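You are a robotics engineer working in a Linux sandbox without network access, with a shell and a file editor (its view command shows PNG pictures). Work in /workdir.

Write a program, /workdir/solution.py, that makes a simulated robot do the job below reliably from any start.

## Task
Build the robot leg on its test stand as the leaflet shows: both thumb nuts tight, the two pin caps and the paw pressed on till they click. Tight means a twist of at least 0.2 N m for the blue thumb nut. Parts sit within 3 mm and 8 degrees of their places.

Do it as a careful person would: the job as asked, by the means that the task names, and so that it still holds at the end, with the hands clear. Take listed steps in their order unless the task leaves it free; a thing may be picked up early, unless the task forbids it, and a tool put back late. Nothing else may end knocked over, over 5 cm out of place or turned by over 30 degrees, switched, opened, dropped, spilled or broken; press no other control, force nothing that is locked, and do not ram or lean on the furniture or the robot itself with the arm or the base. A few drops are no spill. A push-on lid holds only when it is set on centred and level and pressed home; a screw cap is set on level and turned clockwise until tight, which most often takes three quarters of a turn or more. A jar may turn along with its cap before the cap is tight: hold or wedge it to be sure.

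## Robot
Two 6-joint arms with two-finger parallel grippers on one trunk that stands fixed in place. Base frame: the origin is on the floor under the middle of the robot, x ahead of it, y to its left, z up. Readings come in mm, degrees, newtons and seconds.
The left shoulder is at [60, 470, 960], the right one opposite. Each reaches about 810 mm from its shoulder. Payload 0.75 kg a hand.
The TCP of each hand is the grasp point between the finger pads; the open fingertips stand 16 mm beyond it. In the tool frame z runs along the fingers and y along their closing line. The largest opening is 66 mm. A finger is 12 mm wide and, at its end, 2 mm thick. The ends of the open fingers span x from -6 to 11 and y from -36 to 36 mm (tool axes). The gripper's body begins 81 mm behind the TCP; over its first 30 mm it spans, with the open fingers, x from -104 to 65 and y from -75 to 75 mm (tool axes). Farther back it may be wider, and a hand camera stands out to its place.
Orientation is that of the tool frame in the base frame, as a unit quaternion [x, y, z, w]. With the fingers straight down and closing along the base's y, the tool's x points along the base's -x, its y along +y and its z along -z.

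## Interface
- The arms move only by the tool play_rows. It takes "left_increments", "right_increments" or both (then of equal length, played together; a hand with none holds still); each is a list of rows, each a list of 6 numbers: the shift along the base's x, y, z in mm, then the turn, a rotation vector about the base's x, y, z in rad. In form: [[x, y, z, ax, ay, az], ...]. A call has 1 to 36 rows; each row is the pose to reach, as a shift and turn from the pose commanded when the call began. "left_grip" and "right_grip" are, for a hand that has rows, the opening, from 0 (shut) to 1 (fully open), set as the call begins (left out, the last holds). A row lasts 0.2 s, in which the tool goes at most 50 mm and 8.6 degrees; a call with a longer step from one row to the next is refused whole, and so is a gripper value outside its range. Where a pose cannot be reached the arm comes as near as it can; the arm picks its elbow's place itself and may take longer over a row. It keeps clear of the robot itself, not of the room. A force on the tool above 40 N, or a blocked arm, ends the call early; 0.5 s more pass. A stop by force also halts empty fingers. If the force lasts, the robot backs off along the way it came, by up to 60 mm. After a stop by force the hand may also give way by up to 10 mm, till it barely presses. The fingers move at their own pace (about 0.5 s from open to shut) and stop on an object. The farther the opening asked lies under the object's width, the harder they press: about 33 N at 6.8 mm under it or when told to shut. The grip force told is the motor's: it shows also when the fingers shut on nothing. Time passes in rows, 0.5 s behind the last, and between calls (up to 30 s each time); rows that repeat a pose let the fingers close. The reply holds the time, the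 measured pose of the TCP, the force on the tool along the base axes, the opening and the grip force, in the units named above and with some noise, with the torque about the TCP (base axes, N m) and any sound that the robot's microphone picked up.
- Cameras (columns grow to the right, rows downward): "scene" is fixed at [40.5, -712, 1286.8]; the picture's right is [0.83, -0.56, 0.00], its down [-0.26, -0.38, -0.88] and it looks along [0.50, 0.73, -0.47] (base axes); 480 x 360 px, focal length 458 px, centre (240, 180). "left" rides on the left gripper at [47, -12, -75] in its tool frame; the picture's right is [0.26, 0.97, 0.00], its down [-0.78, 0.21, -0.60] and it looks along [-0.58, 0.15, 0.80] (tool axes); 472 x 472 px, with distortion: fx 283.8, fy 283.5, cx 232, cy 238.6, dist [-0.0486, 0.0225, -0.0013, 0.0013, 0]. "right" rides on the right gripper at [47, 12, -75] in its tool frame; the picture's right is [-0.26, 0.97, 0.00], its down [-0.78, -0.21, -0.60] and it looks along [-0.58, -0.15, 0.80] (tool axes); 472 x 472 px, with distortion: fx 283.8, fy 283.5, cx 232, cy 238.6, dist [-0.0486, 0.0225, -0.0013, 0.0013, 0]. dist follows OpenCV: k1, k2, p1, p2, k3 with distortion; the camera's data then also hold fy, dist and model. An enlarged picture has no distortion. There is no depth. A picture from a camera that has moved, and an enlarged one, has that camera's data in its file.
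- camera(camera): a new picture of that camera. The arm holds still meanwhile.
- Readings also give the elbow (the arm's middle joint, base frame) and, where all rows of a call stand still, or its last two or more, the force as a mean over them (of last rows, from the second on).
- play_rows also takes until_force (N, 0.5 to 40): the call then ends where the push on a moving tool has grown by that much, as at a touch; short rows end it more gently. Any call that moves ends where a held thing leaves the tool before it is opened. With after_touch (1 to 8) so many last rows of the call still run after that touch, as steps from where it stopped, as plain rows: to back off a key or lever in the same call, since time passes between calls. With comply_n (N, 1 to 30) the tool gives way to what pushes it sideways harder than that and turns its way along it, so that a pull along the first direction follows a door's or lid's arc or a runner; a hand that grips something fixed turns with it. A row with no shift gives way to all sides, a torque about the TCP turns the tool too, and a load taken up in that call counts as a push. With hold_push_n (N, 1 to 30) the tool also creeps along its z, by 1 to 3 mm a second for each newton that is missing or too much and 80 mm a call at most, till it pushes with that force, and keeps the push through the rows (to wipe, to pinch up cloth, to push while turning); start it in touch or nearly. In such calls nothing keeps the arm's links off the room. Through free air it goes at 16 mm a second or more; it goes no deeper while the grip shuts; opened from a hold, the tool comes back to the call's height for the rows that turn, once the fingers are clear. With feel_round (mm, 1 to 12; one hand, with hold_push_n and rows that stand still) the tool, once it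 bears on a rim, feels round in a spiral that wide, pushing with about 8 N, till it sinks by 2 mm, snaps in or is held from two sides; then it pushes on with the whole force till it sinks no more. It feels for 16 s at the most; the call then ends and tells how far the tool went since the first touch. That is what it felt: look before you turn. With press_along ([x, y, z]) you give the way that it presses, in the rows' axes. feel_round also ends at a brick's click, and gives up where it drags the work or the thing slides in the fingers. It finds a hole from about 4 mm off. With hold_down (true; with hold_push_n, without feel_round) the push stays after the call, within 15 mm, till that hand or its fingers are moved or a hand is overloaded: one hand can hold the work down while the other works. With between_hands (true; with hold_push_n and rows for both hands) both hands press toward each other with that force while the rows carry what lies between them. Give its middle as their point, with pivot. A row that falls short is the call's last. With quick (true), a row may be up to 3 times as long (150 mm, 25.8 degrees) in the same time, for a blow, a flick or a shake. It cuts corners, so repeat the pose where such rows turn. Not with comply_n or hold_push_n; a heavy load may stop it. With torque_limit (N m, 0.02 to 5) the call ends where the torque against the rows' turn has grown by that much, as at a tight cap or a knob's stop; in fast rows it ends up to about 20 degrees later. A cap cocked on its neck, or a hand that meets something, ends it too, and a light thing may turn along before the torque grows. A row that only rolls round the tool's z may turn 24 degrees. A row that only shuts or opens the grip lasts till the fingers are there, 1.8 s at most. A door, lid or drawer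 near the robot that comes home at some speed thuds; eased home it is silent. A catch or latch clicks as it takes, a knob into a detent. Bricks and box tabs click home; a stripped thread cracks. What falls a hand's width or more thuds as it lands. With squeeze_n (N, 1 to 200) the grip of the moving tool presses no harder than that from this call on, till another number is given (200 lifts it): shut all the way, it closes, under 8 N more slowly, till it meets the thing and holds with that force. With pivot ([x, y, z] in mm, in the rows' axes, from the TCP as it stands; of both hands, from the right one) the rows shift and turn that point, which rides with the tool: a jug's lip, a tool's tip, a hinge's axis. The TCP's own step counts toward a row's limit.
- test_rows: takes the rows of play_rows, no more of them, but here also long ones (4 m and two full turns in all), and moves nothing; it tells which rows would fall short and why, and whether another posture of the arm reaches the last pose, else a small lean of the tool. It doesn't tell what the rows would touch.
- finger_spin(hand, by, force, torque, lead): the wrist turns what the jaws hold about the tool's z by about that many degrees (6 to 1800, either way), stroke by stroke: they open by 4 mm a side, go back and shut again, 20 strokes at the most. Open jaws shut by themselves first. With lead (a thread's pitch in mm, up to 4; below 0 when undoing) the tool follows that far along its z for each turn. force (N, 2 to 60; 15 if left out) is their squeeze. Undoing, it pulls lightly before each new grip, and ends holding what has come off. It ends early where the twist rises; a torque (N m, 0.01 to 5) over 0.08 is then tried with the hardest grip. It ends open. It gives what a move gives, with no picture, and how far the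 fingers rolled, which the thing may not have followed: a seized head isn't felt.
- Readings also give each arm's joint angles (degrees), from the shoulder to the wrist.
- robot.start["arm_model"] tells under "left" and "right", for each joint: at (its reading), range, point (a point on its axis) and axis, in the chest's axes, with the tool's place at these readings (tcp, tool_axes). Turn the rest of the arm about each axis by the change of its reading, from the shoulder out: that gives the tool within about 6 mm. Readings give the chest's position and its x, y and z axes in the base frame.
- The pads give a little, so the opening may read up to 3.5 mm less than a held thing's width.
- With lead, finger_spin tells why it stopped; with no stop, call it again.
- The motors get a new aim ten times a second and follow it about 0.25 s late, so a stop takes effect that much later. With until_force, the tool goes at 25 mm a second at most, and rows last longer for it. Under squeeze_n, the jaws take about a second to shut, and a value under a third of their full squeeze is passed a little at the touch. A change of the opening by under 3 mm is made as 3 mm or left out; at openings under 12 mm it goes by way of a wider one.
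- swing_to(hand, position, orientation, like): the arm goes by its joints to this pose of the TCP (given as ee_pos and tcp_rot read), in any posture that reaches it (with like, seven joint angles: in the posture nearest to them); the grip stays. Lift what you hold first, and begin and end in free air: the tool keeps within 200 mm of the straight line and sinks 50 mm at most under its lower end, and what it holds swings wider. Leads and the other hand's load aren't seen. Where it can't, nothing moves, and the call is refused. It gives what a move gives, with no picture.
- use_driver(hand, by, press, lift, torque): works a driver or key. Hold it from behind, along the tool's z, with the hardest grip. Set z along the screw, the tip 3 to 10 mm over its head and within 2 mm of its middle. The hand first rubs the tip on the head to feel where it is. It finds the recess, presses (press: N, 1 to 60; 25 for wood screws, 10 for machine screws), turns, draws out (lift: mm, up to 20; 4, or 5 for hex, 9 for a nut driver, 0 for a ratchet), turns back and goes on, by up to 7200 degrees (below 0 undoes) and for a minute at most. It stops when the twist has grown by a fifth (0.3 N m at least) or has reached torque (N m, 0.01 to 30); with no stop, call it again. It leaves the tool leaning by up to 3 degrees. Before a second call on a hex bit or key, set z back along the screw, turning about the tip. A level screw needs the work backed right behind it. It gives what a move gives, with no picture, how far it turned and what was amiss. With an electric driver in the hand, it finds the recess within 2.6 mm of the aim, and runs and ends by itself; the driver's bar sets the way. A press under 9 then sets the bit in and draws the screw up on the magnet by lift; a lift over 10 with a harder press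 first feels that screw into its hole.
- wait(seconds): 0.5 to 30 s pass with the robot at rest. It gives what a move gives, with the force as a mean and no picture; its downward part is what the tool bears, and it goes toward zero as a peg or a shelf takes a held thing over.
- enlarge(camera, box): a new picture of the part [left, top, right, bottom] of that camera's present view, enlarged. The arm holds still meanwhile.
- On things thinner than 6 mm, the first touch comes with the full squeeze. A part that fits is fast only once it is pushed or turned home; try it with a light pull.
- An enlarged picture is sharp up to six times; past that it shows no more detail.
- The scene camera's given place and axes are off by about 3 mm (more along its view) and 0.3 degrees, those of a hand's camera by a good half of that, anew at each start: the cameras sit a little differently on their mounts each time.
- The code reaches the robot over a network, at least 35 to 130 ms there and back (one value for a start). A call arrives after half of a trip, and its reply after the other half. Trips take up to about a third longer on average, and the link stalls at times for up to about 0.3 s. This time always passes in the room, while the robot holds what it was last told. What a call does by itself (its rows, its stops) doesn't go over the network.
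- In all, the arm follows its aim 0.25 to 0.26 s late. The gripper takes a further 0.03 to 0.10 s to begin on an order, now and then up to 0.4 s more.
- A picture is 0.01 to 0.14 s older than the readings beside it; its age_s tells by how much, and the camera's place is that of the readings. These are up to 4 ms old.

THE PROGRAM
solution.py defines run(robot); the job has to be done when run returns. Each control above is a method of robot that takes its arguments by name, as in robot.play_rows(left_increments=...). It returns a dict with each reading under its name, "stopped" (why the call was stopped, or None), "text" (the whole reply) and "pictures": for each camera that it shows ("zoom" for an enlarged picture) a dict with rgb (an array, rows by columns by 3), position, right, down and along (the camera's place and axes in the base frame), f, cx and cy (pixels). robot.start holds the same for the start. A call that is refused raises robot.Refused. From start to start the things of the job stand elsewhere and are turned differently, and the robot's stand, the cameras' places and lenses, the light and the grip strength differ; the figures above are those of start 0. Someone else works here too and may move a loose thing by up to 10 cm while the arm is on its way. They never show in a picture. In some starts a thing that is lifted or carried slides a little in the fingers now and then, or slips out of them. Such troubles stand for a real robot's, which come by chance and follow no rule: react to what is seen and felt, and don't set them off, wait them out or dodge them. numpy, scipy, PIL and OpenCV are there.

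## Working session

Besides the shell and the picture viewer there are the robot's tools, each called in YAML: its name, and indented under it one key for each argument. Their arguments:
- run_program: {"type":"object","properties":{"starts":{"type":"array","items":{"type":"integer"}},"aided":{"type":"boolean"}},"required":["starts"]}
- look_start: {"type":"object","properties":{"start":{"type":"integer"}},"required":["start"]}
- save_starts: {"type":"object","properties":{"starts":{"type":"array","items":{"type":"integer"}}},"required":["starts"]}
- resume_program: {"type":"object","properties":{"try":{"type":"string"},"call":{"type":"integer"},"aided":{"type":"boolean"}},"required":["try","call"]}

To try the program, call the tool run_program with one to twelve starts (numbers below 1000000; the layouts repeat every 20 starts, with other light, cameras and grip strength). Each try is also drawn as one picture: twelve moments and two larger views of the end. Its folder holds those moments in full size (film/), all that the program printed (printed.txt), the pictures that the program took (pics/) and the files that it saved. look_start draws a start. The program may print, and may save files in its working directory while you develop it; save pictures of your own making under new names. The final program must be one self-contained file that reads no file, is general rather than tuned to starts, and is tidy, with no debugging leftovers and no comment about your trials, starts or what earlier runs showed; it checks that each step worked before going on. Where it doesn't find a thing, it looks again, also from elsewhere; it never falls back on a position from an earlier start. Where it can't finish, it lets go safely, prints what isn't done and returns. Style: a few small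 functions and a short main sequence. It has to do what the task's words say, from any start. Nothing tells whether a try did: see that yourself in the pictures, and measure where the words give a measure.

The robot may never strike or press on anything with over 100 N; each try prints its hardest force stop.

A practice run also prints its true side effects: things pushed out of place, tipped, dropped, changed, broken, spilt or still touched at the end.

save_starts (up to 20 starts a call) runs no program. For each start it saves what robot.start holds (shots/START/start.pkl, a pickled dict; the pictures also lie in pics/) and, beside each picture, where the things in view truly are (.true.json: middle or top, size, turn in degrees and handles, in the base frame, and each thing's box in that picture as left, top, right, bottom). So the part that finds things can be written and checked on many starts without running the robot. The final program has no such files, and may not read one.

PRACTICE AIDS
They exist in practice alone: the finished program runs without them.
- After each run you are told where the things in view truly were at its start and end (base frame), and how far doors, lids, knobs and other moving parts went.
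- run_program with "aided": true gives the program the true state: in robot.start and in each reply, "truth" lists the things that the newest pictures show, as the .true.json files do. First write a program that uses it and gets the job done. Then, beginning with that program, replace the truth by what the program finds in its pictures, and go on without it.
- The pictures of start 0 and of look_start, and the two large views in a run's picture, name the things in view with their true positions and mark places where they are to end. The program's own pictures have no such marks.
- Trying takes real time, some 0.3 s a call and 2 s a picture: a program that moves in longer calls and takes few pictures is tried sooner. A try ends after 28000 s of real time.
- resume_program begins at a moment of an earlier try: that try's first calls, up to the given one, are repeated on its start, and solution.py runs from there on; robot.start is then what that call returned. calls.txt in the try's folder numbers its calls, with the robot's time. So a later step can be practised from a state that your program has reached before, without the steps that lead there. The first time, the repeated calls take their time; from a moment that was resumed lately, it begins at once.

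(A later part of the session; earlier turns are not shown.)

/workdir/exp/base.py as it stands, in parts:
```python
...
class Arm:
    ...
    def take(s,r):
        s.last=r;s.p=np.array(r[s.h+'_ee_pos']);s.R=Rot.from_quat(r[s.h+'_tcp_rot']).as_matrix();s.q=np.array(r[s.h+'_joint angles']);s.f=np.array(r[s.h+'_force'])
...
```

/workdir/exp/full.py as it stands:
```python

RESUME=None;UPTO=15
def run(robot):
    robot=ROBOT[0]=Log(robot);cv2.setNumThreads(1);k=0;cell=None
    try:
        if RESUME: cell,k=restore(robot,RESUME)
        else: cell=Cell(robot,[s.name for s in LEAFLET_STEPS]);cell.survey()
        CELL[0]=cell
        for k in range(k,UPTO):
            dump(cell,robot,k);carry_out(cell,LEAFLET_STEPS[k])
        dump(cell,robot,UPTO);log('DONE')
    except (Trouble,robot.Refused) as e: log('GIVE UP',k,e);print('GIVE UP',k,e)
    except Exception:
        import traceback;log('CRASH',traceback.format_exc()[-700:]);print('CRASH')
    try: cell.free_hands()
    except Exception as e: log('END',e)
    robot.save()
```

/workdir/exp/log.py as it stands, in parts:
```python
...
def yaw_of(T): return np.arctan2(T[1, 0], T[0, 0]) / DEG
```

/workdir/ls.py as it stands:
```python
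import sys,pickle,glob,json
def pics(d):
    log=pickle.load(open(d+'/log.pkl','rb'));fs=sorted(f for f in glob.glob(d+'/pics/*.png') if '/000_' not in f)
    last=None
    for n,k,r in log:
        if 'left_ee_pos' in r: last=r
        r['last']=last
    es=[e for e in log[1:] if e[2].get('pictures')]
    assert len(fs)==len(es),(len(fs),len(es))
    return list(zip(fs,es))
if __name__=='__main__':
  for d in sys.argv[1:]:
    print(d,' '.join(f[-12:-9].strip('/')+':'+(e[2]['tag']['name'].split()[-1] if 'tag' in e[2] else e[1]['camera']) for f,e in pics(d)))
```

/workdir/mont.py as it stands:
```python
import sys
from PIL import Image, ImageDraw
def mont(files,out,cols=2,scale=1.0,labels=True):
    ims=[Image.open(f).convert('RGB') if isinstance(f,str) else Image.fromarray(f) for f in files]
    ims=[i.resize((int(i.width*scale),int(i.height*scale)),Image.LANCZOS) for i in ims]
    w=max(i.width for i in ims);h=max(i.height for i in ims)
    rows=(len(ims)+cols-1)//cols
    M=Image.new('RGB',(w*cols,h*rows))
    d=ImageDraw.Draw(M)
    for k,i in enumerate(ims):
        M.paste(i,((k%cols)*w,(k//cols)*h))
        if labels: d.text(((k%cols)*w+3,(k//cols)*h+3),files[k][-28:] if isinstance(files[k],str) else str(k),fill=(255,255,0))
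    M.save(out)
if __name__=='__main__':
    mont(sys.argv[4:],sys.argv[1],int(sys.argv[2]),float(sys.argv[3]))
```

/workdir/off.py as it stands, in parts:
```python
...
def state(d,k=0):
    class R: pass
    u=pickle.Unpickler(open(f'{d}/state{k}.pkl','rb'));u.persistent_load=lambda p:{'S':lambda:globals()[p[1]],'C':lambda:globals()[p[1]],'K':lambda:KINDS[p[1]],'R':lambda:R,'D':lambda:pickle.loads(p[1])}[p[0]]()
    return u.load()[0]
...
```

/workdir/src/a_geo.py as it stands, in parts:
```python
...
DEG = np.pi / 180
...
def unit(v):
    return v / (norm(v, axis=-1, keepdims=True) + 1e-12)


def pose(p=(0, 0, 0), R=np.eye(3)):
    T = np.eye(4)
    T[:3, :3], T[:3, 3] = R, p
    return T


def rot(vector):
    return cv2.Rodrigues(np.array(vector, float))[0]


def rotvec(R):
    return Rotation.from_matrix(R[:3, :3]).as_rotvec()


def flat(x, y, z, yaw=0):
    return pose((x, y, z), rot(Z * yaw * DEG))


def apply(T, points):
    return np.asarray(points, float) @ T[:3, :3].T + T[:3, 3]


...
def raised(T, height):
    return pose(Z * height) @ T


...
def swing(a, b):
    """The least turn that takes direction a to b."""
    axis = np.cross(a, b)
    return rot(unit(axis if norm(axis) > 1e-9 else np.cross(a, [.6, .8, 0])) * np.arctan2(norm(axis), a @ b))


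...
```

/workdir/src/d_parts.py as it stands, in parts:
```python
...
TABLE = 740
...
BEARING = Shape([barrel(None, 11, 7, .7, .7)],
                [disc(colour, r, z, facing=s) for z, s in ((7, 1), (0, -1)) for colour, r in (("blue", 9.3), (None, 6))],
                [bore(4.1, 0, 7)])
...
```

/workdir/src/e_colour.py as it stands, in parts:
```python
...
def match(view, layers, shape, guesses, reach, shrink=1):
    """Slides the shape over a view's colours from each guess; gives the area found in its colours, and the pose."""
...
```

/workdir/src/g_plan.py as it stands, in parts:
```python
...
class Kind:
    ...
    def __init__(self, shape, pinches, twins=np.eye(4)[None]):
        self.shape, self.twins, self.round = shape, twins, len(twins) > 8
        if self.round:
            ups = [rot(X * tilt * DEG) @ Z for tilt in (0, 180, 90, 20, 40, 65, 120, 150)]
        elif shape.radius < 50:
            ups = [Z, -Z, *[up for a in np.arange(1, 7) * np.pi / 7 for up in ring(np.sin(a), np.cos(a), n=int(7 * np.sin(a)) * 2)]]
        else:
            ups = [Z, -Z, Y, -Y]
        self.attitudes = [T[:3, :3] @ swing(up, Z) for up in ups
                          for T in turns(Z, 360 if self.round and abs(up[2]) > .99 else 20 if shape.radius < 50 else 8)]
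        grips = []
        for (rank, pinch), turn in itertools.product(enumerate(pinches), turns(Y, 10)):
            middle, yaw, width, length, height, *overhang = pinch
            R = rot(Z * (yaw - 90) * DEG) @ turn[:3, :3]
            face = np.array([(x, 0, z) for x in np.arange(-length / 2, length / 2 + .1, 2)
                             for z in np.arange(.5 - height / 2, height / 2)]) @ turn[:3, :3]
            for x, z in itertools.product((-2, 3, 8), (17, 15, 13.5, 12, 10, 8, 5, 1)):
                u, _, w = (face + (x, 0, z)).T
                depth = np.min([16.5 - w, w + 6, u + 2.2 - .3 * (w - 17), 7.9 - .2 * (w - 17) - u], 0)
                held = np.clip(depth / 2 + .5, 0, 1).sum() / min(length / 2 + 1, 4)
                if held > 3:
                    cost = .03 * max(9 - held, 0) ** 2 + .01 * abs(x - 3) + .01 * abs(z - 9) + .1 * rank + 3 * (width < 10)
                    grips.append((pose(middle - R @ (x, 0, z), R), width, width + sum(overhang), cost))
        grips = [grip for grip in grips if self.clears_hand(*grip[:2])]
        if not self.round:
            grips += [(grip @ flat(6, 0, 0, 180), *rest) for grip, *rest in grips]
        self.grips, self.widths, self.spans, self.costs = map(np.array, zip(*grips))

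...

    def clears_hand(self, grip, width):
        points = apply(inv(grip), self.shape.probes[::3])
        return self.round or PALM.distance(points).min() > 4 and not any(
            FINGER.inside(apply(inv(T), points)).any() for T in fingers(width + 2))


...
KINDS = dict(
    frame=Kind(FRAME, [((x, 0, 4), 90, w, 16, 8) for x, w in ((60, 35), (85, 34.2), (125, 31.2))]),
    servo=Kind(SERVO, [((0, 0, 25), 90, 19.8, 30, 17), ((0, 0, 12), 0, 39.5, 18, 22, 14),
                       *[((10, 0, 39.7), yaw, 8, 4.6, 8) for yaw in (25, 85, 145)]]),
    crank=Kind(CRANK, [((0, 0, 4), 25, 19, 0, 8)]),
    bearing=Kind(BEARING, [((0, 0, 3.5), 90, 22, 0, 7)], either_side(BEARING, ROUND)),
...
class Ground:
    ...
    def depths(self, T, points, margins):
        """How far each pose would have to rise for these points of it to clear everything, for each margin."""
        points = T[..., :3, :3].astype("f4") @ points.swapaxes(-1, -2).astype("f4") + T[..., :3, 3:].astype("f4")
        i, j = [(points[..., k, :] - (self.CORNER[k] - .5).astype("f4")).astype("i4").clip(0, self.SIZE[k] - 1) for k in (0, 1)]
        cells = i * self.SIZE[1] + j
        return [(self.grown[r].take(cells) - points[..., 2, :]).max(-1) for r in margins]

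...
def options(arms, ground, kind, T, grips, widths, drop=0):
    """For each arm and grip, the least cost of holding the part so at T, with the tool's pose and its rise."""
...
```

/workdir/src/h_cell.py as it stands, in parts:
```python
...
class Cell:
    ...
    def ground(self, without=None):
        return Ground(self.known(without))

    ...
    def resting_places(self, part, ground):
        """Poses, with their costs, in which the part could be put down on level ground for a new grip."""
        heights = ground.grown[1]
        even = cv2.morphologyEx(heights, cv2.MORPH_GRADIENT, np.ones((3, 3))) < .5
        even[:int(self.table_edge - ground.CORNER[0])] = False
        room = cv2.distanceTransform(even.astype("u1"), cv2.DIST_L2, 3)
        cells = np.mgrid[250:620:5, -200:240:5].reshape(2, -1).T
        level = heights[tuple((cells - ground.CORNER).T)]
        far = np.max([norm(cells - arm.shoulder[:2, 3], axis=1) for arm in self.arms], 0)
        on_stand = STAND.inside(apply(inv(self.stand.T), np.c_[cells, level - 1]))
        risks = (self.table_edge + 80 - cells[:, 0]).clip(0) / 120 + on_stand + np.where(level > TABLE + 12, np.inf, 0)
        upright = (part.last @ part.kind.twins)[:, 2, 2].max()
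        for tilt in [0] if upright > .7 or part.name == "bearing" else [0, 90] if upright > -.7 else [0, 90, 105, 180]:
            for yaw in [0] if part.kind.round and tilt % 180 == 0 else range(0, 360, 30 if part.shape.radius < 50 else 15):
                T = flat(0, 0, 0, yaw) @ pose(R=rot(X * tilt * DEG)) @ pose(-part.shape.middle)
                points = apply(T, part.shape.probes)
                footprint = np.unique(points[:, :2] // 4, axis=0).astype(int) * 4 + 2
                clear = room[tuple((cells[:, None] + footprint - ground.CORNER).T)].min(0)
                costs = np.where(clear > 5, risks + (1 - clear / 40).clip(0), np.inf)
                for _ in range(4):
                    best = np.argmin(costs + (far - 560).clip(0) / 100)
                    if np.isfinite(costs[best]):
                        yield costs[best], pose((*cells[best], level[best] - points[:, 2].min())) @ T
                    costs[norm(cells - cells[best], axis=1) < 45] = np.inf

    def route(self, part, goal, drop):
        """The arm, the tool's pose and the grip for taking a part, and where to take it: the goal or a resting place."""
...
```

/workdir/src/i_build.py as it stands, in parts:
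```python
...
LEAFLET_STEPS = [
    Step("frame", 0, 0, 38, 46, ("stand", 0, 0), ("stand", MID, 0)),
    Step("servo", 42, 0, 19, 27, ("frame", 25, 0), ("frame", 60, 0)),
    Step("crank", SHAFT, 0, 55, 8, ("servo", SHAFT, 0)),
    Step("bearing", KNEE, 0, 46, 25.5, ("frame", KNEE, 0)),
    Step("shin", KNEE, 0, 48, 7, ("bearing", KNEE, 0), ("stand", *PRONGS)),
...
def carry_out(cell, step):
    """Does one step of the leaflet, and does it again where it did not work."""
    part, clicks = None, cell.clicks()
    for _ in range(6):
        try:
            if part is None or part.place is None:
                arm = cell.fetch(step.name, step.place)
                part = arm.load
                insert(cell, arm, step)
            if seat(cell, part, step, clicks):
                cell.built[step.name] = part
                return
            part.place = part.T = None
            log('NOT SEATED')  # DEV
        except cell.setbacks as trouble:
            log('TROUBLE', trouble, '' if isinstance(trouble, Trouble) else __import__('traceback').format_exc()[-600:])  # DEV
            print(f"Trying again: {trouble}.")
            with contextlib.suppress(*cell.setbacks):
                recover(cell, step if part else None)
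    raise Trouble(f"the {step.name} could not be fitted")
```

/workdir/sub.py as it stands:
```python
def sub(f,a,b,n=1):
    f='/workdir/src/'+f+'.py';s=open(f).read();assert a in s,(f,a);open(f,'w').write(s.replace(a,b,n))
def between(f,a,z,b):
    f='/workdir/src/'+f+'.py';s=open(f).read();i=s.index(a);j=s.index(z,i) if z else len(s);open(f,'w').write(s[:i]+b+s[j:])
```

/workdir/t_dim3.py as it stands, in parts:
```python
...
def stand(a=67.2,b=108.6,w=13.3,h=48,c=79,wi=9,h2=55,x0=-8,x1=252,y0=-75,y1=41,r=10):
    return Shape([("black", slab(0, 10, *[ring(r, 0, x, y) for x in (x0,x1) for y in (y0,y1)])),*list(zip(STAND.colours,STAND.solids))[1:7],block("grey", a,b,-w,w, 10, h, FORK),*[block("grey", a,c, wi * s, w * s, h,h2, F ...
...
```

```bash
cd /workdir && cat > t20.py <<'EOF'
from off import *
import off
off.log=print
c=state('runs/042_start140',1);s=LEAFLET_STEPS[1];p=[p for p in c.parts if p.name=='servo'][0]
print(c.table_edge,c.boards[1].T[:3,3],yaw_of(c.boards[1].T) if 0 else '')
k=p.kind
for side in (90,-90):
  for yaw in (-16,164):
    T=pose((393,-90,761),rot(Z*yaw*DEG)@rot(X*side*DEG))@pose(-p.shape.middle)
    p.T=p.last=T;print('shaft dir',T[:3,2])
    g=c.ground(p);take=options(c.arms,g,k,T,k.grips,k.spans,1.5)[0];print('take',take.min(1),np.isfinite(take).sum(1))
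    for a in (0,1):
        f=np.isfinite(take[a]);print(a,[(w,np.round(sorted(set(np.round(np.arccos(-k.grips[f&(k.widths==w),2,2])/DEG))))) for w in set(k.widths[f])])
    try: r=c.route(p,c.stand.T@s.place,6)
    except Trouble as e: print(e)
leave=options(c.arms,g,k,c.stand.T@s.place,k.grips,k.spans,6)[0]
for a in (0,1):
    f=np.isfinite(leave[a]);print('leave',a,[(w,np.round(sorted(set(np.round(np.arccos(-k.grips[f&(k.widths==w),2,2])/DEG))))) for w in set(k.widths[f])])
EOF
python t20.py; ./sh 042_start143 3 6 150 | head -90
```

```text
300.0 [ 505.14 -198.18  740.  ] 
shaft dir [-0.28 -0.96  0.  ]
take [0.67 0.  ] [ 53 170]
0 [(np.float64(39.5), array([110., 120., 130., 140.]))]
1 [(np.float64(8.0), array([70., 80., 90.])), (np.float64(39.5), array([ 50.,  60.,  70.,  80.,  90., 100., 110.]))]
route servo inf [7.23 8.   8.25 8.37] 96 [2.09 3.51] [0. 0. 1.] [420.   -20.   761.85]
shaft dir [0.28 0.96 0.  ]
take [0.93 0.  ] [ 11 222]
0 [(np.float64(39.5), array([50., 60.]))]
1 [(np.float64(8.0), array([80., 90.])), (np.float64(39.5), array([ 60.,  70.,  80.,  90., 100., 110., 120., 130.]))]
route servo inf [8.25 8.37 8.6  8.6 ] 96 [2.09 3.51] [ 0.5  -0.87  0.  ] [370.  -10.  749.9]
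shaft dir [0.28 0.96 0.  ]
take [0.78 0.  ] [ 20 240]
0 [(np.float64(39.5), array([50., 60.]))]
1 [(np.float64(8.0), array([90.])), (np.float64(39.5), array([ 60.,  70.,  80.,  90., 100., 110., 120., 130.]))]
route servo inf [inf inf inf inf] 96 [2.09 3.51] [-0. -0.  1.] [505.89  21.47 780.85]
no way to grip the servo as it lay
shaft dir [-0.28 -0.96  0.  ]
take [0.67 0.  ] [ 53 201]
0 [(np.float64(39.5), array([110., 120., 130., 140.]))]
1 [(np.float64(8.0), array([70., 80., 90.])), (np.float64(39.5), array([ 50.,  60.,  70.,  80.,  90., 100., 110.]))]
route servo inf [8.29 9.04  inf  inf] 96 [2.09 3.51] [0. 0. 1.] [415.   -20.   761.85]
leave 0 [(np.float64(8.0), array([10., 20., 30., 40., 50., 60.])), (np.float64(19.8), array([10., 20., 30., 40.]))]
leave 1 [(np.float64(8.0), array([20., 30., 40., 50., 60.]))]
STATE 3 call 299 t 465 cpu 227
route bearing 1.7 [] 0 [0.5 1.9] [0. -0. 1.] [436.1 148.7 789.5]
#36 measure bearing 0.66 372 [-0.8 1.3 -0.5 -0.4 -0.1 0.1]
 at grip left [-0.7 -0.3 -0.5 0.1 -0. -0.3] tilt 40 [-2. -0. 15.]
 shut 20.5 22 32.9 [-0.1 0.1 0.]
#37 in hand bearing 0.62 /0.65 305 [0.4 -0.5 -0.6 -0.1 0.4 -0.3] 20.5
#38 in hand bearing 0.67 /0.65 305 [-0. 0. -0. -0. -0. -0.2] 20.5
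#39 measure frame 0.58 165 [-1.1 0.1 -0.2 0. -0. -0.1]
 guides [-1.1 0.3 -0.3] rise 0.2 tilt 40
 settled [-0.1 0.6 29.1] [3.4, -3.7, -2.1]
 pre [-0.3 1.7 21.7] [0.7, 0.1, 1.3]
 pre [-0.1 -0.5 22.7] [-1.5, 2.0, 0.2]
 r0.5 [-0.5 0.5 16.7] [-0.3, -1.5, 1.5]
 lower 0 [-0.3 0.6 12.4] [1.0, -0.1, 0.8]
 stand 0.46 650 [-0.1 -0.3 -0.1]
#40 inspect frame 0.52 /0.58 [-0.4 0.1 -0.6 -0.4 0.1 -0.9] [-0.3 -0.1 0.] TRUE [1 0 0]
 stand 0.59 861 [-0.4 -0.2 -0.]
#41 inspect bearing 0.55 /0.65 [-0.6 0.3 -0.1] [0.4 0.3 -0.1] TRUE [1 0 0]
STATE 4 call 341 t 503 cpu 234
route shin 0.1 [] 0 [0.1 inf] [0. 0. 1.] [398.8 165.2 802.]
#42 measure shin 0.49 405 [-0.6 0.1 0.9 0.2 0. 0.1]
 at grip left [0.3 -0.8 0.2 -0.2 -0.1 0.] tilt 0 [42.5 -9.1 8.5]
 shut 30.7 32.0 33.3 [0.7 -0.9 0.6]
#43 in hand shin 0.4 /0.57 340 [-0.4 -0.6 -0.2 0.1 -0.9 0.5] 30.7
#44 in hand shin 0.47 /0.57 341 [-0.1 -0.1 0.1 0.1 -0.1 0.1] 30.7
#45 measure bearing 0.63 172 [-0.6 -0. -0. -0. 0. 0.]
#46 measure stand 0.65 250 [0.1 -0.3 -0.1 -0. 0. -0.]
 guides [-0.6 -0. -0. 0.1 -0.1 -0.1] rise 0.0 tilt 1
 settled [-1.2 0.2 9.8 -1.3 0. 9.9] [6.0, -5.0, -2.0]
 pre [1.3 -2. 5.1 1.2 -2.1 4.7] [-1.4, 0.5, 0.2]
 pre [-1.8 1.4 2.4 -1.7 1.5 3.] [-0.9, 0.9, 1.3]
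 r0.5 [0.9 -0.2 1.1 1. -0.1 1.1] [-6.5, 4.2, 0.4]
 lower 0 [-0. -0. 1.1 0. 0. 1.1] [-6.5, 4.2, 0.4]
 stand 0.41 646 [0.5 0.3 0.1]
#47 inspect frame 0.46 /0.58 [0.3 0.2 -0.7 0.3 -0. -1.] [-0.1 -0.1 0.1] TRUE [0 1 0]
 stand 0.53 578 [-0.5 -0.5 -0.1]
#48 inspect shin 0.45 /0.57 [1.1 -0.5 0. 1.3 -0.2 -0.1] [0. -0.1 -0.3] TRUE [-1 1 0]
STATE 5 call 382 t 542 cpu 242
route bearing 3.3 [] 0 [1.9 3.2] [0. 0. 1.] [435.6 148.3 800.5]
#49 measure bearing 0.58 372 [0.4 -0.2 -0.6 -0.1 -1.2 -0.]
 at grip right [-0.2 0.1 0.1 -0. 0.1 -0.3] tilt 6 [-2. 0. 15.]
 shut 20.5 22 32.9 [-0.5 0.4 -0.6]
#50 in hand bearing 0.58 /0.43 299 [-0.2 0.9 0.2 -0.2 -0.3 -0.9] 20.5
#51 in hand bearing 0.64 /0.43 301 [0. 0. -0.2 -0. -0.4 0.] 20.5
#52 measure shin 0.49 253 [2.1 -0.9 0.8 0. -0. -0.3]
 guides [2.1 -0.9 0.8] rise 5.0 tilt 51
 settled [1.5 0.9 23.6] [-0.3, -2.6, 2.7]
 pre [0.5 0.9 14.4] [1.2, -1.4, 1.8]
 pre [-1.2 -1.3 9.5] [-0.8, -0.8, 2.7]
 r0.5 [0.5 1.2 9.7] [-3.9, -9.9, 3.6]
 r1 [0. 1. 9.2] [0.3, 0.0, 5.8]
 r1.4 [-0.4 1.4 8.7] [1.2, -0.1, 4.9]
 r1.8 [0. 0.2 8.7] [-0.8, -0.2, 3.9]
 r2.3 [1.4 0.8 8.7] [0.3, 1.1, 6.2]
 r2.8 [0.6 1. 8.5] [2.2, 2.3, 5.3]
 r2.1 [1.2 -0.1 8.5] [-2.4, -5.1, 5.8]
 r1.6 [-0.3 -0.4 8.4] [-2.2, -7.2, 6.1]
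 r1.2 [1.6 -0.1 8.1] [-1.2, -2.4, 5.8]
 r0.7 [0.3 1.4 8.7] [0.1, -2.3, 2.5]
 r0 [0.4 1.4 8.4] [2.4, 6.0, 5.0]
#53 in hand bearing 0.65 /0.43 301 [-0. -0. -0. -0. -0.5 0.1] 20.5
#54 measure shin 0.46 241 [1.5 -1.3 0.7 0. -0. -0.5]
 guides [1.5 -1.3 0.7] rise 5.2 tilt 51
 settled [0.4 0.1 18.] [-2.4, -7.0, 1.5]
 pre [-0.8 -1. 10.5] [-1.3, -4.6, 1.0]
 pre [-0.4 -1.7 9.5] [-3.2, -7.1, 1.2]
 r0.5 [0.2 0.5 8.6] [-0.9, -2.4, 3.8]
 r1 [0.2 0.1 8.5] [-0.7, -2.7, 5.0]
 r1.4 [1.1 -0.3 8.8] [-2.4, -7.0, 5.0]
 r1.8 [1.3 -0.2 8.8] [-0.3, 2.0, 3.4]
 r2.3 [0.7 0.4 8.5] [-1.3, -2.9, 5.9]
 r2.8 [1.3 0. 8.6] [3.0, 6.8, 3.5]
 r2.1 [1.2 -0.2 8.4] [-0.6, 0.6, 5.2]
 r1.6 [1.2 0.2 8.6] [0.1, -0.5, 4.9]
 r1.2 [0.2 1.5 8.7] [1.9, 2.6, 4.2]
 r0.7 [0.8 0. 8.6] [0.0, 3.3, 3.5]
 r0 [0.6 -0.1 8.5] [-1.5, -5.6, 3.9]
#55 in hand bearing 0.65 /0.43 302 [0. -0. -0.1 -0. -0.3 0.1] 20.5
#56 measure shin 0.48 252 [1.7 -1.1 0.8 0. -0. -0.4]
 guides [1.7 -1.1 0.8] rise 5.1 tilt 51
 settled [0.2 -0.4 16.8] [2.1, 3.9, -2.4]
 pre [-0.4 -2.5 9.3] [-2.7, -4.3, 2.2]
 pre [-0.5 -0.5 12.] [-1.7, -5.2, 1.0]
 r0.5 [0.4 1.2 9.3] [-1.7, -5.4, 2.0]
 r1 [0.3 0.6 8.5] [2.4, 5.2, 2.9]
 r1.4 [0.4 0.9 8.6] [0.0, -1.4, 4.7]
 r1.8 [-0. 0.3 8.5] [-0.2, -0.1, 4.1]
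 r2.3 [0.1 0.9 8.6] [0.1, 1.2, 4.1]
 r2.8 [-0.4 0.7 9.3] [-1.2, -3.3, 1.8]
 r2.1 [0.4 -1.2 8.6] [-0.2, 0.5, 3.0]
```

```bash
cd /workdir && ./sh 042_start143 5 6 150 | tail -n +52 | grep -v "^ r[0-9]\.[0-9]\|^ r1" | head -90
```

```text
 r0 [0.1 -0.2 8.5] [2.7, 4.5, 3.6]
TROUBLE the bearing does not find its guides 
 down [-1.1 0.2 -0.1 0.2 0.2 -0.1]
 stand 0.44 834 [0.9 0.4 0.1]
 stand 0.5 716 [-0.5 0. -0.]
#57 inspect frame 0.52 /0.58 [0.2 0.3 11.4 0.8 -0.1 0.4] [1.5 -5.8 0.3] TRUE [1 1 3]
 touch left 20 [0.6 0.5 4.5 -0.3 -0. -0.]
 press 3.0 [-1. 0.7 -5.6] [2.1, -0.4, 1.7]
 stand 0.46 717 [0.1 0.2 -0.]
#58 inspect frame 0.53 /0.58 [0.5 0.2 -0.6 0.5 -0.2 -0.9] [-0.5 -0.2 0.2] TRUE [0 1 0]
#59 identify bearing 0.44 [365.9 -188.1 751.4] 128
route bearing 3.3 [] 0 [1.9 3.1] [0. 0. 1.] [436.1 148.8 800.5]
#60 measure bearing 0.61 373 [-0.4 -0. -0.2 -0. 0.3 0.]
 at grip right [-0.4 -0.3 0.8 -0.1 -0.1 0.2] tilt 4 [-2. -0. 15.]
 shut 20.5 22 32.5 [-0.8 0.1 0.4]
#61 in hand bearing 0.58 /0.44 299 [-0.2 0.7 -0.3 -0.4 1.3 -1.7] 20.5
#62 in hand bearing 0.63 /0.44 298 [-0.1 -0. 0. -0.1 0.2 -0.4] 20.5
#63 measure shin 0.5 269 [0.9 -0.9 0.6 0. -0. -0.2]
 guides [0.9 -0.9 0.6] rise 4.7 tilt 49
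 settled [0.1 -0.4 18.7] [0.2, 3.1, 1.6]
 pre [-0.3 -0.6 13.3] [-3.6, -7.3, 3.1]
 pre [-0.2 1.2 14.9] [1.0, 2.5, 0.4]
 caught [0.5 0.1 8.9] [-0.2, -0.9, 4.6]
 caught [-0.2 0.4 9.] [1.2, 3.3, 3.8]
 caught [0.4 -0.4 8.7] [-1.2, -1.5, 3.1]
 r0 [0.6 0.1 8.7] [1.0, -0.2, 3.4]
#64 in hand bearing 0.63 /0.44 298 [0. 0. 0. -0.1 -0.2 -0.1] 20.5
#65 measure shin 0.51 275 [0.9 -1.4 0.6 -0. -0. -0.2]
 guides [0.9 -1.4 0.6] rise 4.8 tilt 49
 settled [0.7 0.5 21.1] [-0.7, -0.4, 2.1]
 pre [0.1 -1. 11.1] [0.6, 1.5, 2.2]
 pre [0.3 0.4 12.7] [-0.1, -0.9, 0.3]
 r0 [1. 0.3 8.9] [0.2, 2.8, 4.0]
#66 in hand bearing 0.64 /0.44 298 [-0. 0. 0. 0. -0.2 0.1] 20.5
#67 measure shin 0.49 272 [0.8 -1.2 0.6 -0. -0. -0.3]
 guides [0.8 -1.2 0.6] rise 4.8 tilt 49
 settled [0.4 0.8 19.] [-1.6, -5.2, 2.3]
 pre [0.3 -2. 9.5] [-1.0, 1.0, 1.8]
 pre [0.5 -0.4 11.5] [-2.8, -7.4, 1.2]
 r0 [0.7 0.3 8.5] [1.0, 2.6, 4.0]
TROUBLE the bearing does not find its guides 
 down [0.8 0.6 0.6 0.2 -0.1 0.1]
 stand 0.34 831 [0.5 -0.3 0.]
 stand 0.48 717 [0. 0.4 -0.]
#68 inspect frame 0.54 /0.58 [-0.2 0.3 11.6 0.5 -0.2 0.] [3. -5.9 0.4] TRUE [1 1 3]
 touch left 20 [-0.4 -1.3 3.4 0.1 -0.2 -0.1]
 press 3.0 [-1.9 1.1 -8.5] [-0.3, 1.3, 0.9]
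 stand 0.44 726 [-0.9 -0.2 0.]
#69 inspect frame 0.52 /0.58 [0.2 0.4 -0.3 0.3 -0. 0.2] [-0.7 0.2 0.2] TRUE [0 1 0]
#70 identify bearing 0.63 [430.9 38. 743.3] 0
route bearing 2.0 [] 0 [1.9 3.2] [0. 0. 1.] [435.7 148.7 800.5]
#71 measure bearing 0.56 378 [-0.5 -0.2 0.1 0.2 0.1 -0.]
 at grip left [-0.6 -0.6 -0.3 -0.2 0.1 0.1] tilt 0 [3. 0. 15.]
 shut 20.5 22 32.6 [-0.8 -0.5 -0.]
#72 in hand bearing 0.56 /0.63 302 [-0.6 -0.5 -0.3 -0.1 -0.3 -0.1] 20.5
#73 in hand bearing 0.53 /0.63 303 [-0. 0. 0. -0.1 -0. 0.] 20.5
#74 measure shin 0.49 311 [0.3 0.2 -0.2 0. -0. 0.1]
 guides [0.3 0.2 -0.2] rise 5.9 tilt 0
 settled [1.1 0. 19.8] [-5.3, 4.5, 0.8]
 pre [-0.2 -0.9 13.1] [1.6, -0.5, 1.1]
 pre [-0.6 0.8 11.] [-0.9, 1.7, 1.3]
 lower 0 [0. 0. 5.8] [0.1, -0.3, 2.2]
 stand 0.44 722 [0.3 -0. -0.]
#75 inspect frame 0.53 /0.58 [0.4 0.2 -0.8 0.4 -0.1 -0.9] [-0.4 -0.1 0.2] TRUE [0 1 0]
 stand 0.6 779 [-0.4 -0.4 -0.]
#76 inspect bearing 0.46 /0.63 [0.4 -0.4 4.] [-4. 0.4 0.] TRUE [0 0 4]
 touch left 0 [0.3 -0.4 3.5 -0.1 -0.1 -0.2]
 press 3.0 [-0.6 0.5 -4.5] [-3.3, 4.2, 2.0]
 stand 0.45 725 [0.4 0.3 0.]
#77 inspect frame 0.52 /0.58 [0.4 -0. -0.8 0.4 0. -0.8] [-0.3 -0.1 -0.] TRUE [0 1 0]
 stand 0.58 780 [-0.3 0. -0.]
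#78 inspect bearing 0.52 /0.63 [0.2 0.2 -0.2] [0.3 0.2 -0.1] TRUE [0 0 0]
STATE 6 call 704 t 922 cpu 296
```

```bash
cd /workdir && for d in runs/03[0-9]_* runs/02[5-9]_*; do [ -f $d/out.txt ] && awk -v d=$d '/^STATE/{s=$2} /^route/{p=$2} /^STOP.*left the tool/{print d,s,p,$5}' $d/out.txt; done | sed 's/runs.//' | tr '\n' ';'; ls -d runs/03[0-9]_* runs/02[5-9]_* | wc -l
```

```text
031_start70 11 cover 9;032_start80 2 crank 30;032_start84 3 bearing 8;037_start105 4 shin 6;037_start106 0 frame 6;037_start106 13 nut 21;037_start106 13 nut 19;037_start109 1 servo 7;037_start109 1 servo 30;037_start109 1 servo 5;039_start122 12 nut 36;50
```

```bash
cd /workdir && cat > t21.py <<'EOF'
from off import *
import off,collections,multiprocessing as mp
cv2.setNumThreads(1)
D=sorted(glob.glob('runs/037_*')+glob.glob('runs/039_*')+glob.glob('runs/042_*'))
D=[d for d in D if '113' not in d]
def one(a):
    seed,k=a;rng=np.random.default_rng(seed*20+k);d=D[seed%len(D)]
    c=state(d,k);c.drawn=set(c.boards);c.__dict__.setdefault('table_edge',c.boards[1].T[0,3]-205);s=LEAFLET_STEPS[k]
    ps=[p for p in c.parts if p.name==s.name and p.place is None and p.T is not None]
    if not ps or not hasattr(ps[0],'span'): 
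        if not ps: return None
    p=ps[0];g=c.ground(p);goal=c.stand.T@s.place;a0,a1=apply(p.T,p.shape.middle),apply(goal,p.shape.middle)
    for _ in range(200):
        xy=(a0+(a1-a0)*(rng.random() if rng.random()<.5 else 0))[:2]+rng.normal(0,20 if p.shape.radius>50 else 30,2)
        ups={'servo':[Z,Y,-Y,Y,-Y,X,-X],'crank':[Z,-Z],'shin':[Z,-Z],'frame':[Z,-Z,Y],'rod':[Z],'cover':[Z],'bearing':[Z]}.get(p.name,[Z,-Z,Y])
        up=ups[rng.integers(len(ups))];R=rot(Z*rng.random()*6.3)@swing(up,Z)
        if p.name in('crank','shin','frame') and up[2]<0 or p.name=='servo' and abs(up[0])>.5:
            H=ConvexHull(p.shape.corners);cen=np.mean([x.mean(0) for x in p.shape.solids[:1]],0)
            e=H.equations[(H.equations[:,:3]@-up>.8)];n=e[np.argmax(e[:,:3]@cen+e[:,3]),:3];R=rot(Z*rng.random()*6.3)@swing(-n,Z)
        T=pose((*xy,760),R)@pose(-p.shape.middle);T=raised(T,g.depths(T,p.shape.probes,[1])[0])
        P=apply(T,p.shape.probes);h=g.grown[1][tuple((P[:,:2]-g.CORNER).astype(int).T)]
        if xy[0]>c.table_edge and h.max()<TABLE+(12 if p.shape.radius<50 else 30) and (np.ptp(h)<1 or p.shape.radius>50): break
    else: return None
    p.T=p.last=T;t=time.time();n=0
    try:
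        while n<5:
            arm,tool,gi,T2=c.route(p,goal,6)
            if T2 is goal: break
            p.T=p.last=T2;n+=1
    except Trouble:
        take=options(c.arms,c.ground(p),p.kind,p.T,p.kind.grips,p.kind.spans,1.5)[0].min();n='X' if np.isfinite(take) else 'notake'
    return p.name,tuple(up.astype(int).tolist()),n,time.time()-t,seed,k,xy.round()
if __name__=='__main__':
    N=int(sys.argv[1]);ks=eval(sys.argv[2]) if len(sys.argv)>2 else range(15)
    with mp.Pool(2) as P: R=[r for r in P.map(one,[(s,k) for s in range(N) for k in ks],1) if r]
    S=collections.defaultdict(collections.Counter)
    for r in R: S[r[0],r[1]][r[2]]+=1
    for k in sorted(S): print(k,dict(S[k]),round(max(r[3] for r in R if r[:2]==k),1))
    print([(r[4],r[5],r[2]) for r in R if r[2] in('X','notake',5)][:40])
EOF
time timeout 570 python t21.py 26
```

```text
('bearing', (0, 0, 1)) {0: 49, 1: 3} 0.9
('cap', (0, 0, -1)) {2: 6, 1: 1} 3.2
('cap', (0, 0, 1)) {0: 13, 1: 4} 0.6
('cap', (0, 1, 0)) {1: 13, 0: 13} 1.9
('cover', (0, 0, 1)) {0: 24, 1: 2} 1.6
('crank', (0, 0, -1)) {'X': 10, 3: 1, 2: 5} 2.8
('crank', (0, 0, 1)) {1: 9, 0: 1} 0.6
('frame', (0, 0, -1)) {'X': 10} 3.6
('frame', (0, 0, 1)) {0: 10} 0.1
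('frame', (0, 1, 0)) {'notake': 6} 1.2
('nut', (0, 0, -1)) {2: 7, 1: 2, 'notake': 4} 4.3
('nut', (0, 0, 1)) {0: 14, 2: 1, 1: 5, 'notake': 2} 0.7
('nut', (0, 1, 0)) {0: 9, 1: 7, 'notake': 1} 1.1
('paw', (0, 0, -1)) {1: 4, 2: 3} 3.1
('paw', (0, 0, 1)) {0: 13, 1: 2} 0.6
('paw', (0, 1, 0)) {0: 2, 1: 2} 0.8
('rod', (0, 0, 1)) {0: 23, 1: 2, 'notake': 1} 10.8
('servo', (-1, 0, 0)) {1: 1} 1.0
('servo', (0, -1, 0)) {1: 4, 0: 2, 'X': 2} 1.0
('servo', (0, 0, 1)) {1: 2, 0: 2} 0.8
('servo', (0, 1, 0)) {3: 1, 2: 6, 1: 1} 2.7
('servo', (1, 0, 0)) {1: 5} 1.1
('shin', (0, 0, -1)) {2: 5, 1: 2, 3: 2, 'notake': 1} 13.8
('shin', (0, 0, 1)) {0: 16} 0.1
('spacer', (0, 0, -1)) {1: 6, 0: 11} 1.8
('spacer', (0, 0, 1)) {0: 12, 1: 6, 'notake': 1} 2.0
('spacer', (0, 1, 0)) {1: 7, 'notake': 2, 0: 7} 6.2
[(2, 2, 'X'), (3, 0, 'notake'), (4, 0, 'X'), (4, 2, 'X'), (5, 0, 'X'), (5, 10, 'notake'), (6, 12, 'notake'), (8, 2, 'X'), (8, 10, 'notake'), (8, 12, 'notake'), (9, 0, 'notake'), (9, 2, 'X'), (10, 0, 'X'), (11, 0, 'notake'), (11, 1, 'X'), (11, 12, 'notake'), (12, 0, 'X'), (13, 2, 'X'), (13, 12, 'notake'), (14, 0, 'notake'), (14, 2, 'X'), (15, 0, 'notake'), (15, 2, 'X'), (15, 6, 'notake'), (16, 0, 'X'), (17, 0, 'X'), (18, 0, 'X'), (19, 1, 'X'), (20, 0, 'X'), (21, 2, 'X'), (21, 12, 'notake'), (22, 0, 'X'), (22, 2, 'X'), (23, 0, 'X'), (23, 2, 'X'), (24, 0, 'notake'), (24, 12, 'notake'), (24, 13, 'notake'), (25, 4, 'notake'), (25, 9, 'notake')]
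real	3m33.085s
user	6m35.737s
sys	0m21.202s
```

```bash
cd /workdir && cp -r src src_040 && cat > e.py <<'EOF'
from sub import *
between('h_cell',"        upright = (part.last @ part.kind.twins)[:, 2, 2].max()","                points = apply(T, part.shape.probes)","""        for R, extra in part.kind.rests(part.last):
            for yaw in [0] if part.kind.round and abs(R[2, 2]) > .99 else range(0, 360, 30 if part.shape.radius < 50 else 15):
                T = flat(0, 0, 0, yaw) @ pose(R=R) @ pose(-part.shape.middle)
""")
sub('h_cell',"costs = np.where(clear > 5, risks + (1 - clear / 40).clip(0), np.inf)\n                for _ in range(4):","costs = np.where(clear > 5, extra + risks + (1 - clear / 40).clip(0), np.inf)\n                for _ in range(12 if part.kind.round and R[2, 2] > .99 else 4):")
sub('g_plan',"    def clears_hand(self","""    def rests(self, T):
        \"\"\"Attitudes, with their costs, in which to let go of a part that lay at T, on its way to lying upright.\"\"\"
        up = max((T @ self.twins)[:, 2, :3], key=lambda up: up[2])
        tilt, axis = np.arccos(np.clip(up[2], -1, 1)) / DEG, unit(rotvec(swing(up, Z)))
        tilts = {0: 0}
        if tilt > 45:
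            heights = [((self.shape.middle - self.shape.corners) @ rot(axis * a * DEG)[2]).max() for a in range(90)]
            tilts[np.clip(np.argmax(heights) - 10, 10, 60)] = 3       # from here it falls upright
        if tilt > 45 and self.shape is not BEARING:
            tilts.update(dict.fromkeys([tilt] if not self.round else [90] if tilt < 135 else [90, 105, 180], 0))
        return [(rot(axis * angle * DEG), cost) for angle, cost in tilts.items()]

    def clears_hand(self""")
sub('i_build',"    for _ in range(6):\n        try:","    for _ in range(8):\n        try:")
EOF
python e.py; python - <<'EOF'
from off import *
for n,up in (('servo',Y),('servo',X),('crank',unit(np.array([-.17,.37,-.9]))),('cap',Y),('nut',Y),('paw',-Z),('spacer',Y),('bearing',Y),('shin',unit(np.array([0,.1,-1]))),('frame',unit(np.array([.15,0,-1])))):
    print(n,[(round(np.arccos(R[2,2])/DEG),c) for R,c in KINDS[n].rests(pose(R=swing(up,Z)))])
EOF
sed -i "s/            p.T=p.last=T2;n+=1/            if 8<np.arccos(min(T2[2,2],1))\/DEG<62: m=apply(T2,p.shape.middle);T2=about(m,rotvec(swing(T2[:3,2],Z)))@T2;T2=raised(T2,g.depths(T2,p.shape.probes,[1])[0])\n            p.T=p.last=T2;n+=1/" t21.py; time timeout 550 python t21.py 26 "[0,1,2,7,9,14]"
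```

```text
servo [(0, 0), (14, 3), (90, 0)]
servo [(0, 0), (32, 3), (90, 0)]
crank [(0, 0), (54, 3), (156, 0)]
cap [(0, 0), (47, 3), (90, 0)]
nut [(0, 0), (60, 3), (90, 0)]
paw [(0, 0), (51, 3), (90, 0), (105, 0), (180, 0)]
spacer [(0, 0), (24, 3), (90, 0)]
bearing [(0, 0), (60, 3)]
shin [(0, 0), (60, 3), (174, 0)]
frame [(0, 0), (60, 3), (171, 0)]
('cap', (0, 0, -1)) {2: 4} 8.5
('cap', (0, 0, 1)) {0: 5, 1: 4} 1.0
('cap', (0, 1, 0)) {1: 7, 0: 6} 4.4
('crank', (0, 0, -1)) {'X': 16} 1.0
('crank', (0, 0, 1)) {1: 9, 0: 1} 0.5
('frame', (0, 0, -1)) {1: 7, 3: 2, 2: 1} 6.5
('frame', (0, 0, 1)) {0: 10} 0.1
('frame', (0, 1, 0)) {'notake': 6} 2.2
('paw', (0, 0, -1)) {1: 4, 2: 3} 6.2
('paw', (0, 0, 1)) {0: 13, 1: 2} 1.0
('paw', (0, 1, 0)) {0: 2, 1: 2} 2.3
('servo', (-1, 0, 0)) {1: 1} 1.6
('servo', (0, -1, 0)) {1: 2, 2: 3, 0: 1, 3: 2} 4.0
('servo', (0, 0, 1)) {1: 2, 0: 2} 0.8
('servo', (0, 1, 0)) {3: 1, 2: 6, 1: 1} 4.6
('servo', (1, 0, 0)) {1: 5} 1.9
('spacer', (0, 0, -1)) {1: 5, 0: 4} 3.8
('spacer', (0, 0, 1)) {1: 5, 0: 6, 'notake': 1} 3.8
('spacer', (0, 1, 0)) {1: 3, 0: 2} 16.8
[(2, 2, 'X'), (3, 0, 'notake'), (4, 2, 'X'), (5, 2, 'X'), (8, 2, 'X'), (9, 0, 'notake'), (9, 2, 'X'), (11, 0, 'notake'), (11, 2, 'X'), (13, 2, 'X'), (14, 0, 'notake'), (14, 2, 'X'), (15, 0, 'notake'), (15, 2, 'X'), (16, 2, 'X'), (18, 2, 'X'), (20, 2, 'X'), (21, 2, 'X'), (22, 2, 'X'), (23, 2, 'X'), (24, 0, 'notake'), (24, 2, 'X'), (25, 9, 'notake')]
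real	3m5.858s
user	5m41.446s
sys	0m20.688s
```

```bash
cd /workdir && cat > e.py <<'EOF'
from sub import *
between('g_plan',"            heights = [((self.shape.middle","        if tilt > 45 and self.shape is not","""            heights = [((self.balance - self.shape.corners) @ rot(axis * a * DEG)[2]).max() for a in range(100)]
            lean = max(np.argmin(np.diff(heights) > 0) - 9, 5)       # from here it still falls upright
            tilts[lean] = 2 + (heights[lean] - heights[0]) / 5
""")
sub('g_plan',"""        if self.round:
            ups =""","""        self.balance = np.average(shape.balls[:, :3], 0, [ConvexHull(solid).volume for solid in shape.solids])
        if self.round:
            ups =""")
EOF
python e.py; python - <<'EOF'
from off import *
for n,up in (('servo',Y),('servo',X),('crank',unit(np.array([-.17,.37,-.9]))),('cap',Y),('nut',Y),('paw',-Z),('spacer',Y),('bearing',Y),('shin',unit(np.array([0,.1,-1]))),('frame',unit(np.array([.15,0,-1])))):
    print(n,[(round(np.arccos(R[2,2])/DEG),round(c,1)) for R,c in KINDS[n].rests(pose(R=swing(up,Z)))])
EOF
sed -i "s/DEG<62:/DEG<82:/" t21.py; time timeout 550 python t21.py 26 "[1,2,4,12]"
```

```text
servo [(0, 0), (19, np.float64(2.4)), (90, 0)]
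servo [(0, 0), (38, np.float64(3.7)), (90, 0)]
crank [(0, 0), (70, np.float64(5.9)), (156, 0)]
cap [(0, 0), (50, np.float64(2.9)), (90, 0)]
nut [(0, 0), (29, np.float64(2.5)), (90, 0)]
paw [(0, 0), (48, np.float64(3.7)), (90, 0), (105, 0), (180, 0)]
spacer [(0, 0), (25, np.float64(2.4)), (90, 0)]
bearing [(0, 0), (67, np.float64(3.5))]
shin [(0, 0), (73, np.float64(11.8)), (174, 0)]
frame [(0, 0), (78, np.float64(20.5)), (171, 0)]
('crank', (0, 0, -1)) {1: 8, 2: 8} 1.8
('crank', (0, 0, 1)) {1: 9, 0: 1} 0.5
('nut', (0, 0, -1)) {2: 3, 1: 1, 'notake': 4} 13.6
('nut', (0, 0, 1)) {0: 5, 1: 5, 'notake': 1} 1.6
('nut', (0, 1, 0)) {1: 5, 'notake': 1, 0: 1} 3.0
('servo', (-1, 0, 0)) {1: 1} 1.5
('servo', (0, -1, 0)) {1: 3, 2: 3, 0: 1, 3: 1} 3.6
('servo', (0, 0, 1)) {1: 2, 0: 2} 0.8
('servo', (0, 1, 0)) {3: 2, 2: 4, 1: 2} 5.0
('servo', (1, 0, 0)) {1: 4, 2: 1} 2.1
('shin', (0, 0, -1)) {'X': 9, 'notake': 1} 4.2
('shin', (0, 0, 1)) {0: 16} 0.1
[(0, 4, 'X'), (2, 4, 'X'), (6, 12, 'notake'), (8, 4, 'X'), (8, 12, 'notake'), (10, 4, 'X'), (11, 12, 'notake'), (13, 4, 'X'), (13, 12, 'notake'), (18, 4, 'X'), (19, 4, 'X'), (21, 4, 'X'), (21, 12, 'notake'), (23, 4, 'X'), (24, 12, 'notake'), (25, 4, 'notake')]
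real	1m48.423s
user	3m22.074s
sys	0m6.561s
```

```bash
cd /workdir && cat > e.py <<'EOF'
from sub import *
sub('g_plan',"""        tilts = {0: 0}
""","""        if tilt > 135 and not self.round:
            axis = unit(self.grips[0, :3, 1] * (self.grips[0, :3, 1] @ axis + 1e-6))
        tilts = {0: 0}
""")
EOF
python e.py; time timeout 550 python t21.py 26 "[4]"; tail -22 runs/040_start140/calls.txt | cut -c1-130
```

```text
('shin', (0, 0, -1)) {1: 2, 2: 5, 3: 2, 'notake': 1} 11.5
('shin', (0, 0, 1)) {0: 16} 0.1
[(25, 4, 'notake')]
207 685.2 s play_rows
208 686.5 s play_rows
209 687.7 s play_rows
210 688.6 s play_rows
211 690.2 s play_rows
212 692.6 s play_rows
213 694.2 s play_rows
214 695.9 s play_rows
215 697.5 s play_rows
216 698.3 s swing_to
217 703.5 s play_rows
218 711.8 s play_rows
219 715.9 s play_rows
220 717.1 s play_rows
221 717.1 s enlarge
222 725.3 s play_rows
223 726.9 s play_rows
224 728.1 s play_rows
225 728.1 s enlarge
226 740.3 s play_rows
227 742.1 s play_rows
228 748.3 s play_rows
real	0m47.193s
user	1m23.730s
sys	0m0.744s
```

```bash
cd /workdir && sed -e "s#RESUME=None;UPTO=15#RESUME='/workdir/runs/042_start140/state1.pkl';UPTO=2#" -e "s#        CELL\[0\]=cell#        CELL[0]=cell;p=[p for p in cell.parts if p.name=='servo'][0];p.T=None;cell.parked={cell.arms[0]}\n        for a in cell.arms: a.note(robot.start);a.sent=a.resting();a.adrift=True#" exp/full.py > exp/r140.py && ./mk r140
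```

```text
(no output)
```

resume_program:
  try: "040_start140"
  call: 217
  aided: true

```text
start 140: the program ran to its end; ended at 904 s after 77 calls; force stops 0; side effects: none; picture: runs/043_start140/film.png
truly, at the start (base frame, mm): leg test stand middle [461.0, 93.0, 782.0], turned 134.0 degrees; dark thigh frame middle [396.0, 402.0, 776.0], turned -91.0 degrees; purple knee servo middle [420.0, -99.0, 773.0], turned 33.0 degrees; orange crank middle [543.0, -198.0, 761.0], turned -101.0 degrees; small knee bearing middle [411.0, -228.0, 754.0], turned -95.0 degrees; small knee bearing middle [556.0, -109.0, 754.0], turned 81.0 degrees; pale shin middle [586.0, 397.0, 765.0], turned -51.0 degrees; orange link rod middle [454.0, 401.0, 762.0], turned -91.0 degrees; aluminium spacer middle [495.0, -124.0, 761.0], turned 29.0 degrees; aluminium spacer middle [344.0, -158.0, 747.0], turned 90.0 degrees; white thigh cover middle [510.0, 401.0, 762.0], turned -91.0 degrees; white pin cap middle [487.0, -261.0, 756.0], turned -2.0 degrees; white pin cap middle [403.0, -312.0, 756.0], turned 71.0 degrees; blue thumb nut middle [658.0, -57.0, 747.0], turned -80.0 degrees; blue thumb nut middle [662.0, -259.0, 747.0], turned 18.0 degrees; black rubber paw middle [450.0, -329.0, 756.0], turned -151.0 degrees
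truly, at the end (base frame, mm): leg test stand middle [461.0, 93.0, 782.0], turned 134.0 degrees; dark thigh frame middle [475.0, 54.0, 795.0], turned 134.0 degrees; purple knee servo middle [504.0, 24.0, 781.0], turned 134.0 degrees; orange crank middle [543.0, -198.0, 761.0], turned -101.0 degrees; small knee bearing middle [411.0, -228.0, 754.0], turned -95.0 degrees; small knee bearing middle [556.0, -109.0, 754.0], turned 81.0 degrees; pale shin middle [586.0, 397.0, 765.0], turned -51.0 degrees; orange link rod middle [454.0, 401.0, 762.0], turned -91.0 degrees; aluminium spacer middle [495.0, -124.0, 761.0], turned 29.0 degrees; aluminium spacer middle [344.0, -158.0, 747.0], turned 90.0 degrees; white thigh cover middle [510.0, 401.0, 762.0], turned -91.0 degrees; white pin cap middle [403.0, -312.0, 756.0], turned 71.0 degrees; blue thumb nut middle [648.0, -5.0, 747.0], turned -80.0 degrees; blue thumb nut middle [662.0, -259.0, 747.0], turned 18.0 degrees; black rubber paw middle [450.0, -329.0, 756.0], turned -151.0 degrees; leg frame board middle [498.0, 400.0, 753.0], turned -91.0 degrees
```

```bash
cd /workdir && cat runs/043_*/out.txt | ./sq 150 | head -70
```

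```text
STATE 1 call 199 t 144 cpu 5
#1 identify servo .55 [393.6 -92.4 760.9] 90
route servo inf [9.4 9.4 9.4 9.5] 144 [2.1 3.5] [-.2 .3 .9] [365 0 763.9]
#2 measure servo .51 259 [-.7 .2 .8 -.2 -.1 .3]
 at grip right [-.1 -.9 1.2 -.3 .2 -.3] tilt 30 [16.5 0 5.1]
 shut 39.1 39.5 25.9 [-1 -1.7 .3]
#3 in hand servo .6 /.55 499 [-.3 .1 0 -.2 -.1 -.2] 39.1
 down [2 1.6 1 .3 -.5 -.2]
#4 identify servo .62 [371.6 -6 762.1] 0
route servo 2.3 [] 0 [2.1 3.5] [-0 -0 1] [505.9 21.5 780.9]
#5 measure servo .52 331 [.3 .1 .4 .1 -.2 -.1]
 at grip left [.1 .2 .7 .3 .1 -.1] tilt 20 [9.1 -0 20]
 shut 19.4 19.8 26.1 [.5 -.4 .7]
#6 in hand servo .48 /.62 259 [-0 .5 .2 -.2 -.2 -.1] 19.4
#7 in hand servo .46 /.62 259 [0 .1 .2 -0 .1 .1] 19.4
#8 measure frame .65 244 [.2 -.1 -.1 0 0 .2]
#9 measure frame .63 227 [.2 -0 -.1 0 0 .2]
 guides [.2 -.2 -.1 .1 -.2 -.1] rise 2.3 tilt 20
 settled [.1 -.2 30.7 .1 -.1 30.7] [.8, -1.5, 2.2]
 r0.5 [-.5 .7 23.4 -.5 .6 23.4] [-.9, 1.2, 1.5]
 lower 0 [.1 -0 2.3 -0 -.1 2.2] [1, -1.8, 1.3]
 stand .47 715 [0 0 0]
#10 inspect servo .54 /.62 [-.9 -.3 .2 -.9 -.3 .2] [-.1 .2 0] TRUE [0 0 0]
STATE 2 call 273 t 234 cpu 45
DONE
```

```bash
cd /workdir && cat > t22.py <<'EOF'
import glob,re,collections
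S=collections.defaultdict(list)
for d in sorted(glob.glob('runs/03[1-9]_*')+glob.glob('runs/042_*')):
    try: L=open(d+'/out.txt').read().splitlines()
    except: continue
    k=None;cur=None
    for l in L:
        if l.startswith('STATE'): k=int(l.split()[1])
        if 'at grip' in l: side=l.split()[2][0]
        m=re.search(r'guides .* rise (\S+) tilt (\d+)',l)
        if m: cur=[int(m[2]),side,float(m[1]),False,d[5:8]+'/'+d.split('start')[1]];S[k].append(cur)
        if cur and re.match(r'\s+(lower|press)|.*inspect',l): cur[3]=True
        if 'TROUBLE' in l: cur=None
for k in sorted(S):
    out=[]
    for a,b in((0,15),(15,30),(30,42),(42,70)):
        x=[c[3] for c in S[k] if a<=c[0]<b];out.append(f'{sum(x)}/{len(x)}')
    print(k,out,[f'{c[4]}:{c[1]}{c[0]}' for c in S[k] if not c[3]][:9])
EOF
python t22.py
```

```text
0 ['34/34', '0/0', '1/1', '1/1'] []
1 ['21/21', '8/8', '5/5', '1/1'] []
2 ['25/32', '3/3', '7/7', '0/0'] ['037/105:l0', '037/105:l0', '037/105:l0', '038/105:l0', '038/105:l0', '038/105:l0', '038/105:l1']
3 ['5/5', '10/12', '18/20', '0/0'] ['031/75:r40', '032/84:r20', '034/84:r20', '035/92:r40']
4 ['24/24', '6/6', '3/3', '0/0'] []
5 ['5/5', '9/9', '15/18', '2/8'] ['035/92:r40', '035/92:r40', '035/92:r41', '042/143:r51', '042/143:r51', '042/143:r51', '042/143:r49', '042/143:r49', '042/143:r49']
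6 ['28/28', '5/5', '1/1', '0/0'] []
7 ['12/13', '7/7', '9/10', '0/0'] ['037/105:l0', '037/106:r40']
8 ['7/7', '5/5', '7/7', '9/9'] []
9 ['11/11', '8/8', '8/8', '1/1'] []
10 ['7/7', '5/5', '8/8', '8/8'] []
11 ['32/32', '0/0', '1/1', '0/0'] []
12 ['13/15', '9/9', '4/4', '1/1'] ['037/105:l11', '037/105:l11']
13 ['9/9', '6/6', '6/7', '5/5'] ['037/106:r40']
14 ['10/11', '6/6', '8/9', '2/2'] ['037/109:r30', '039/119:r12']
```

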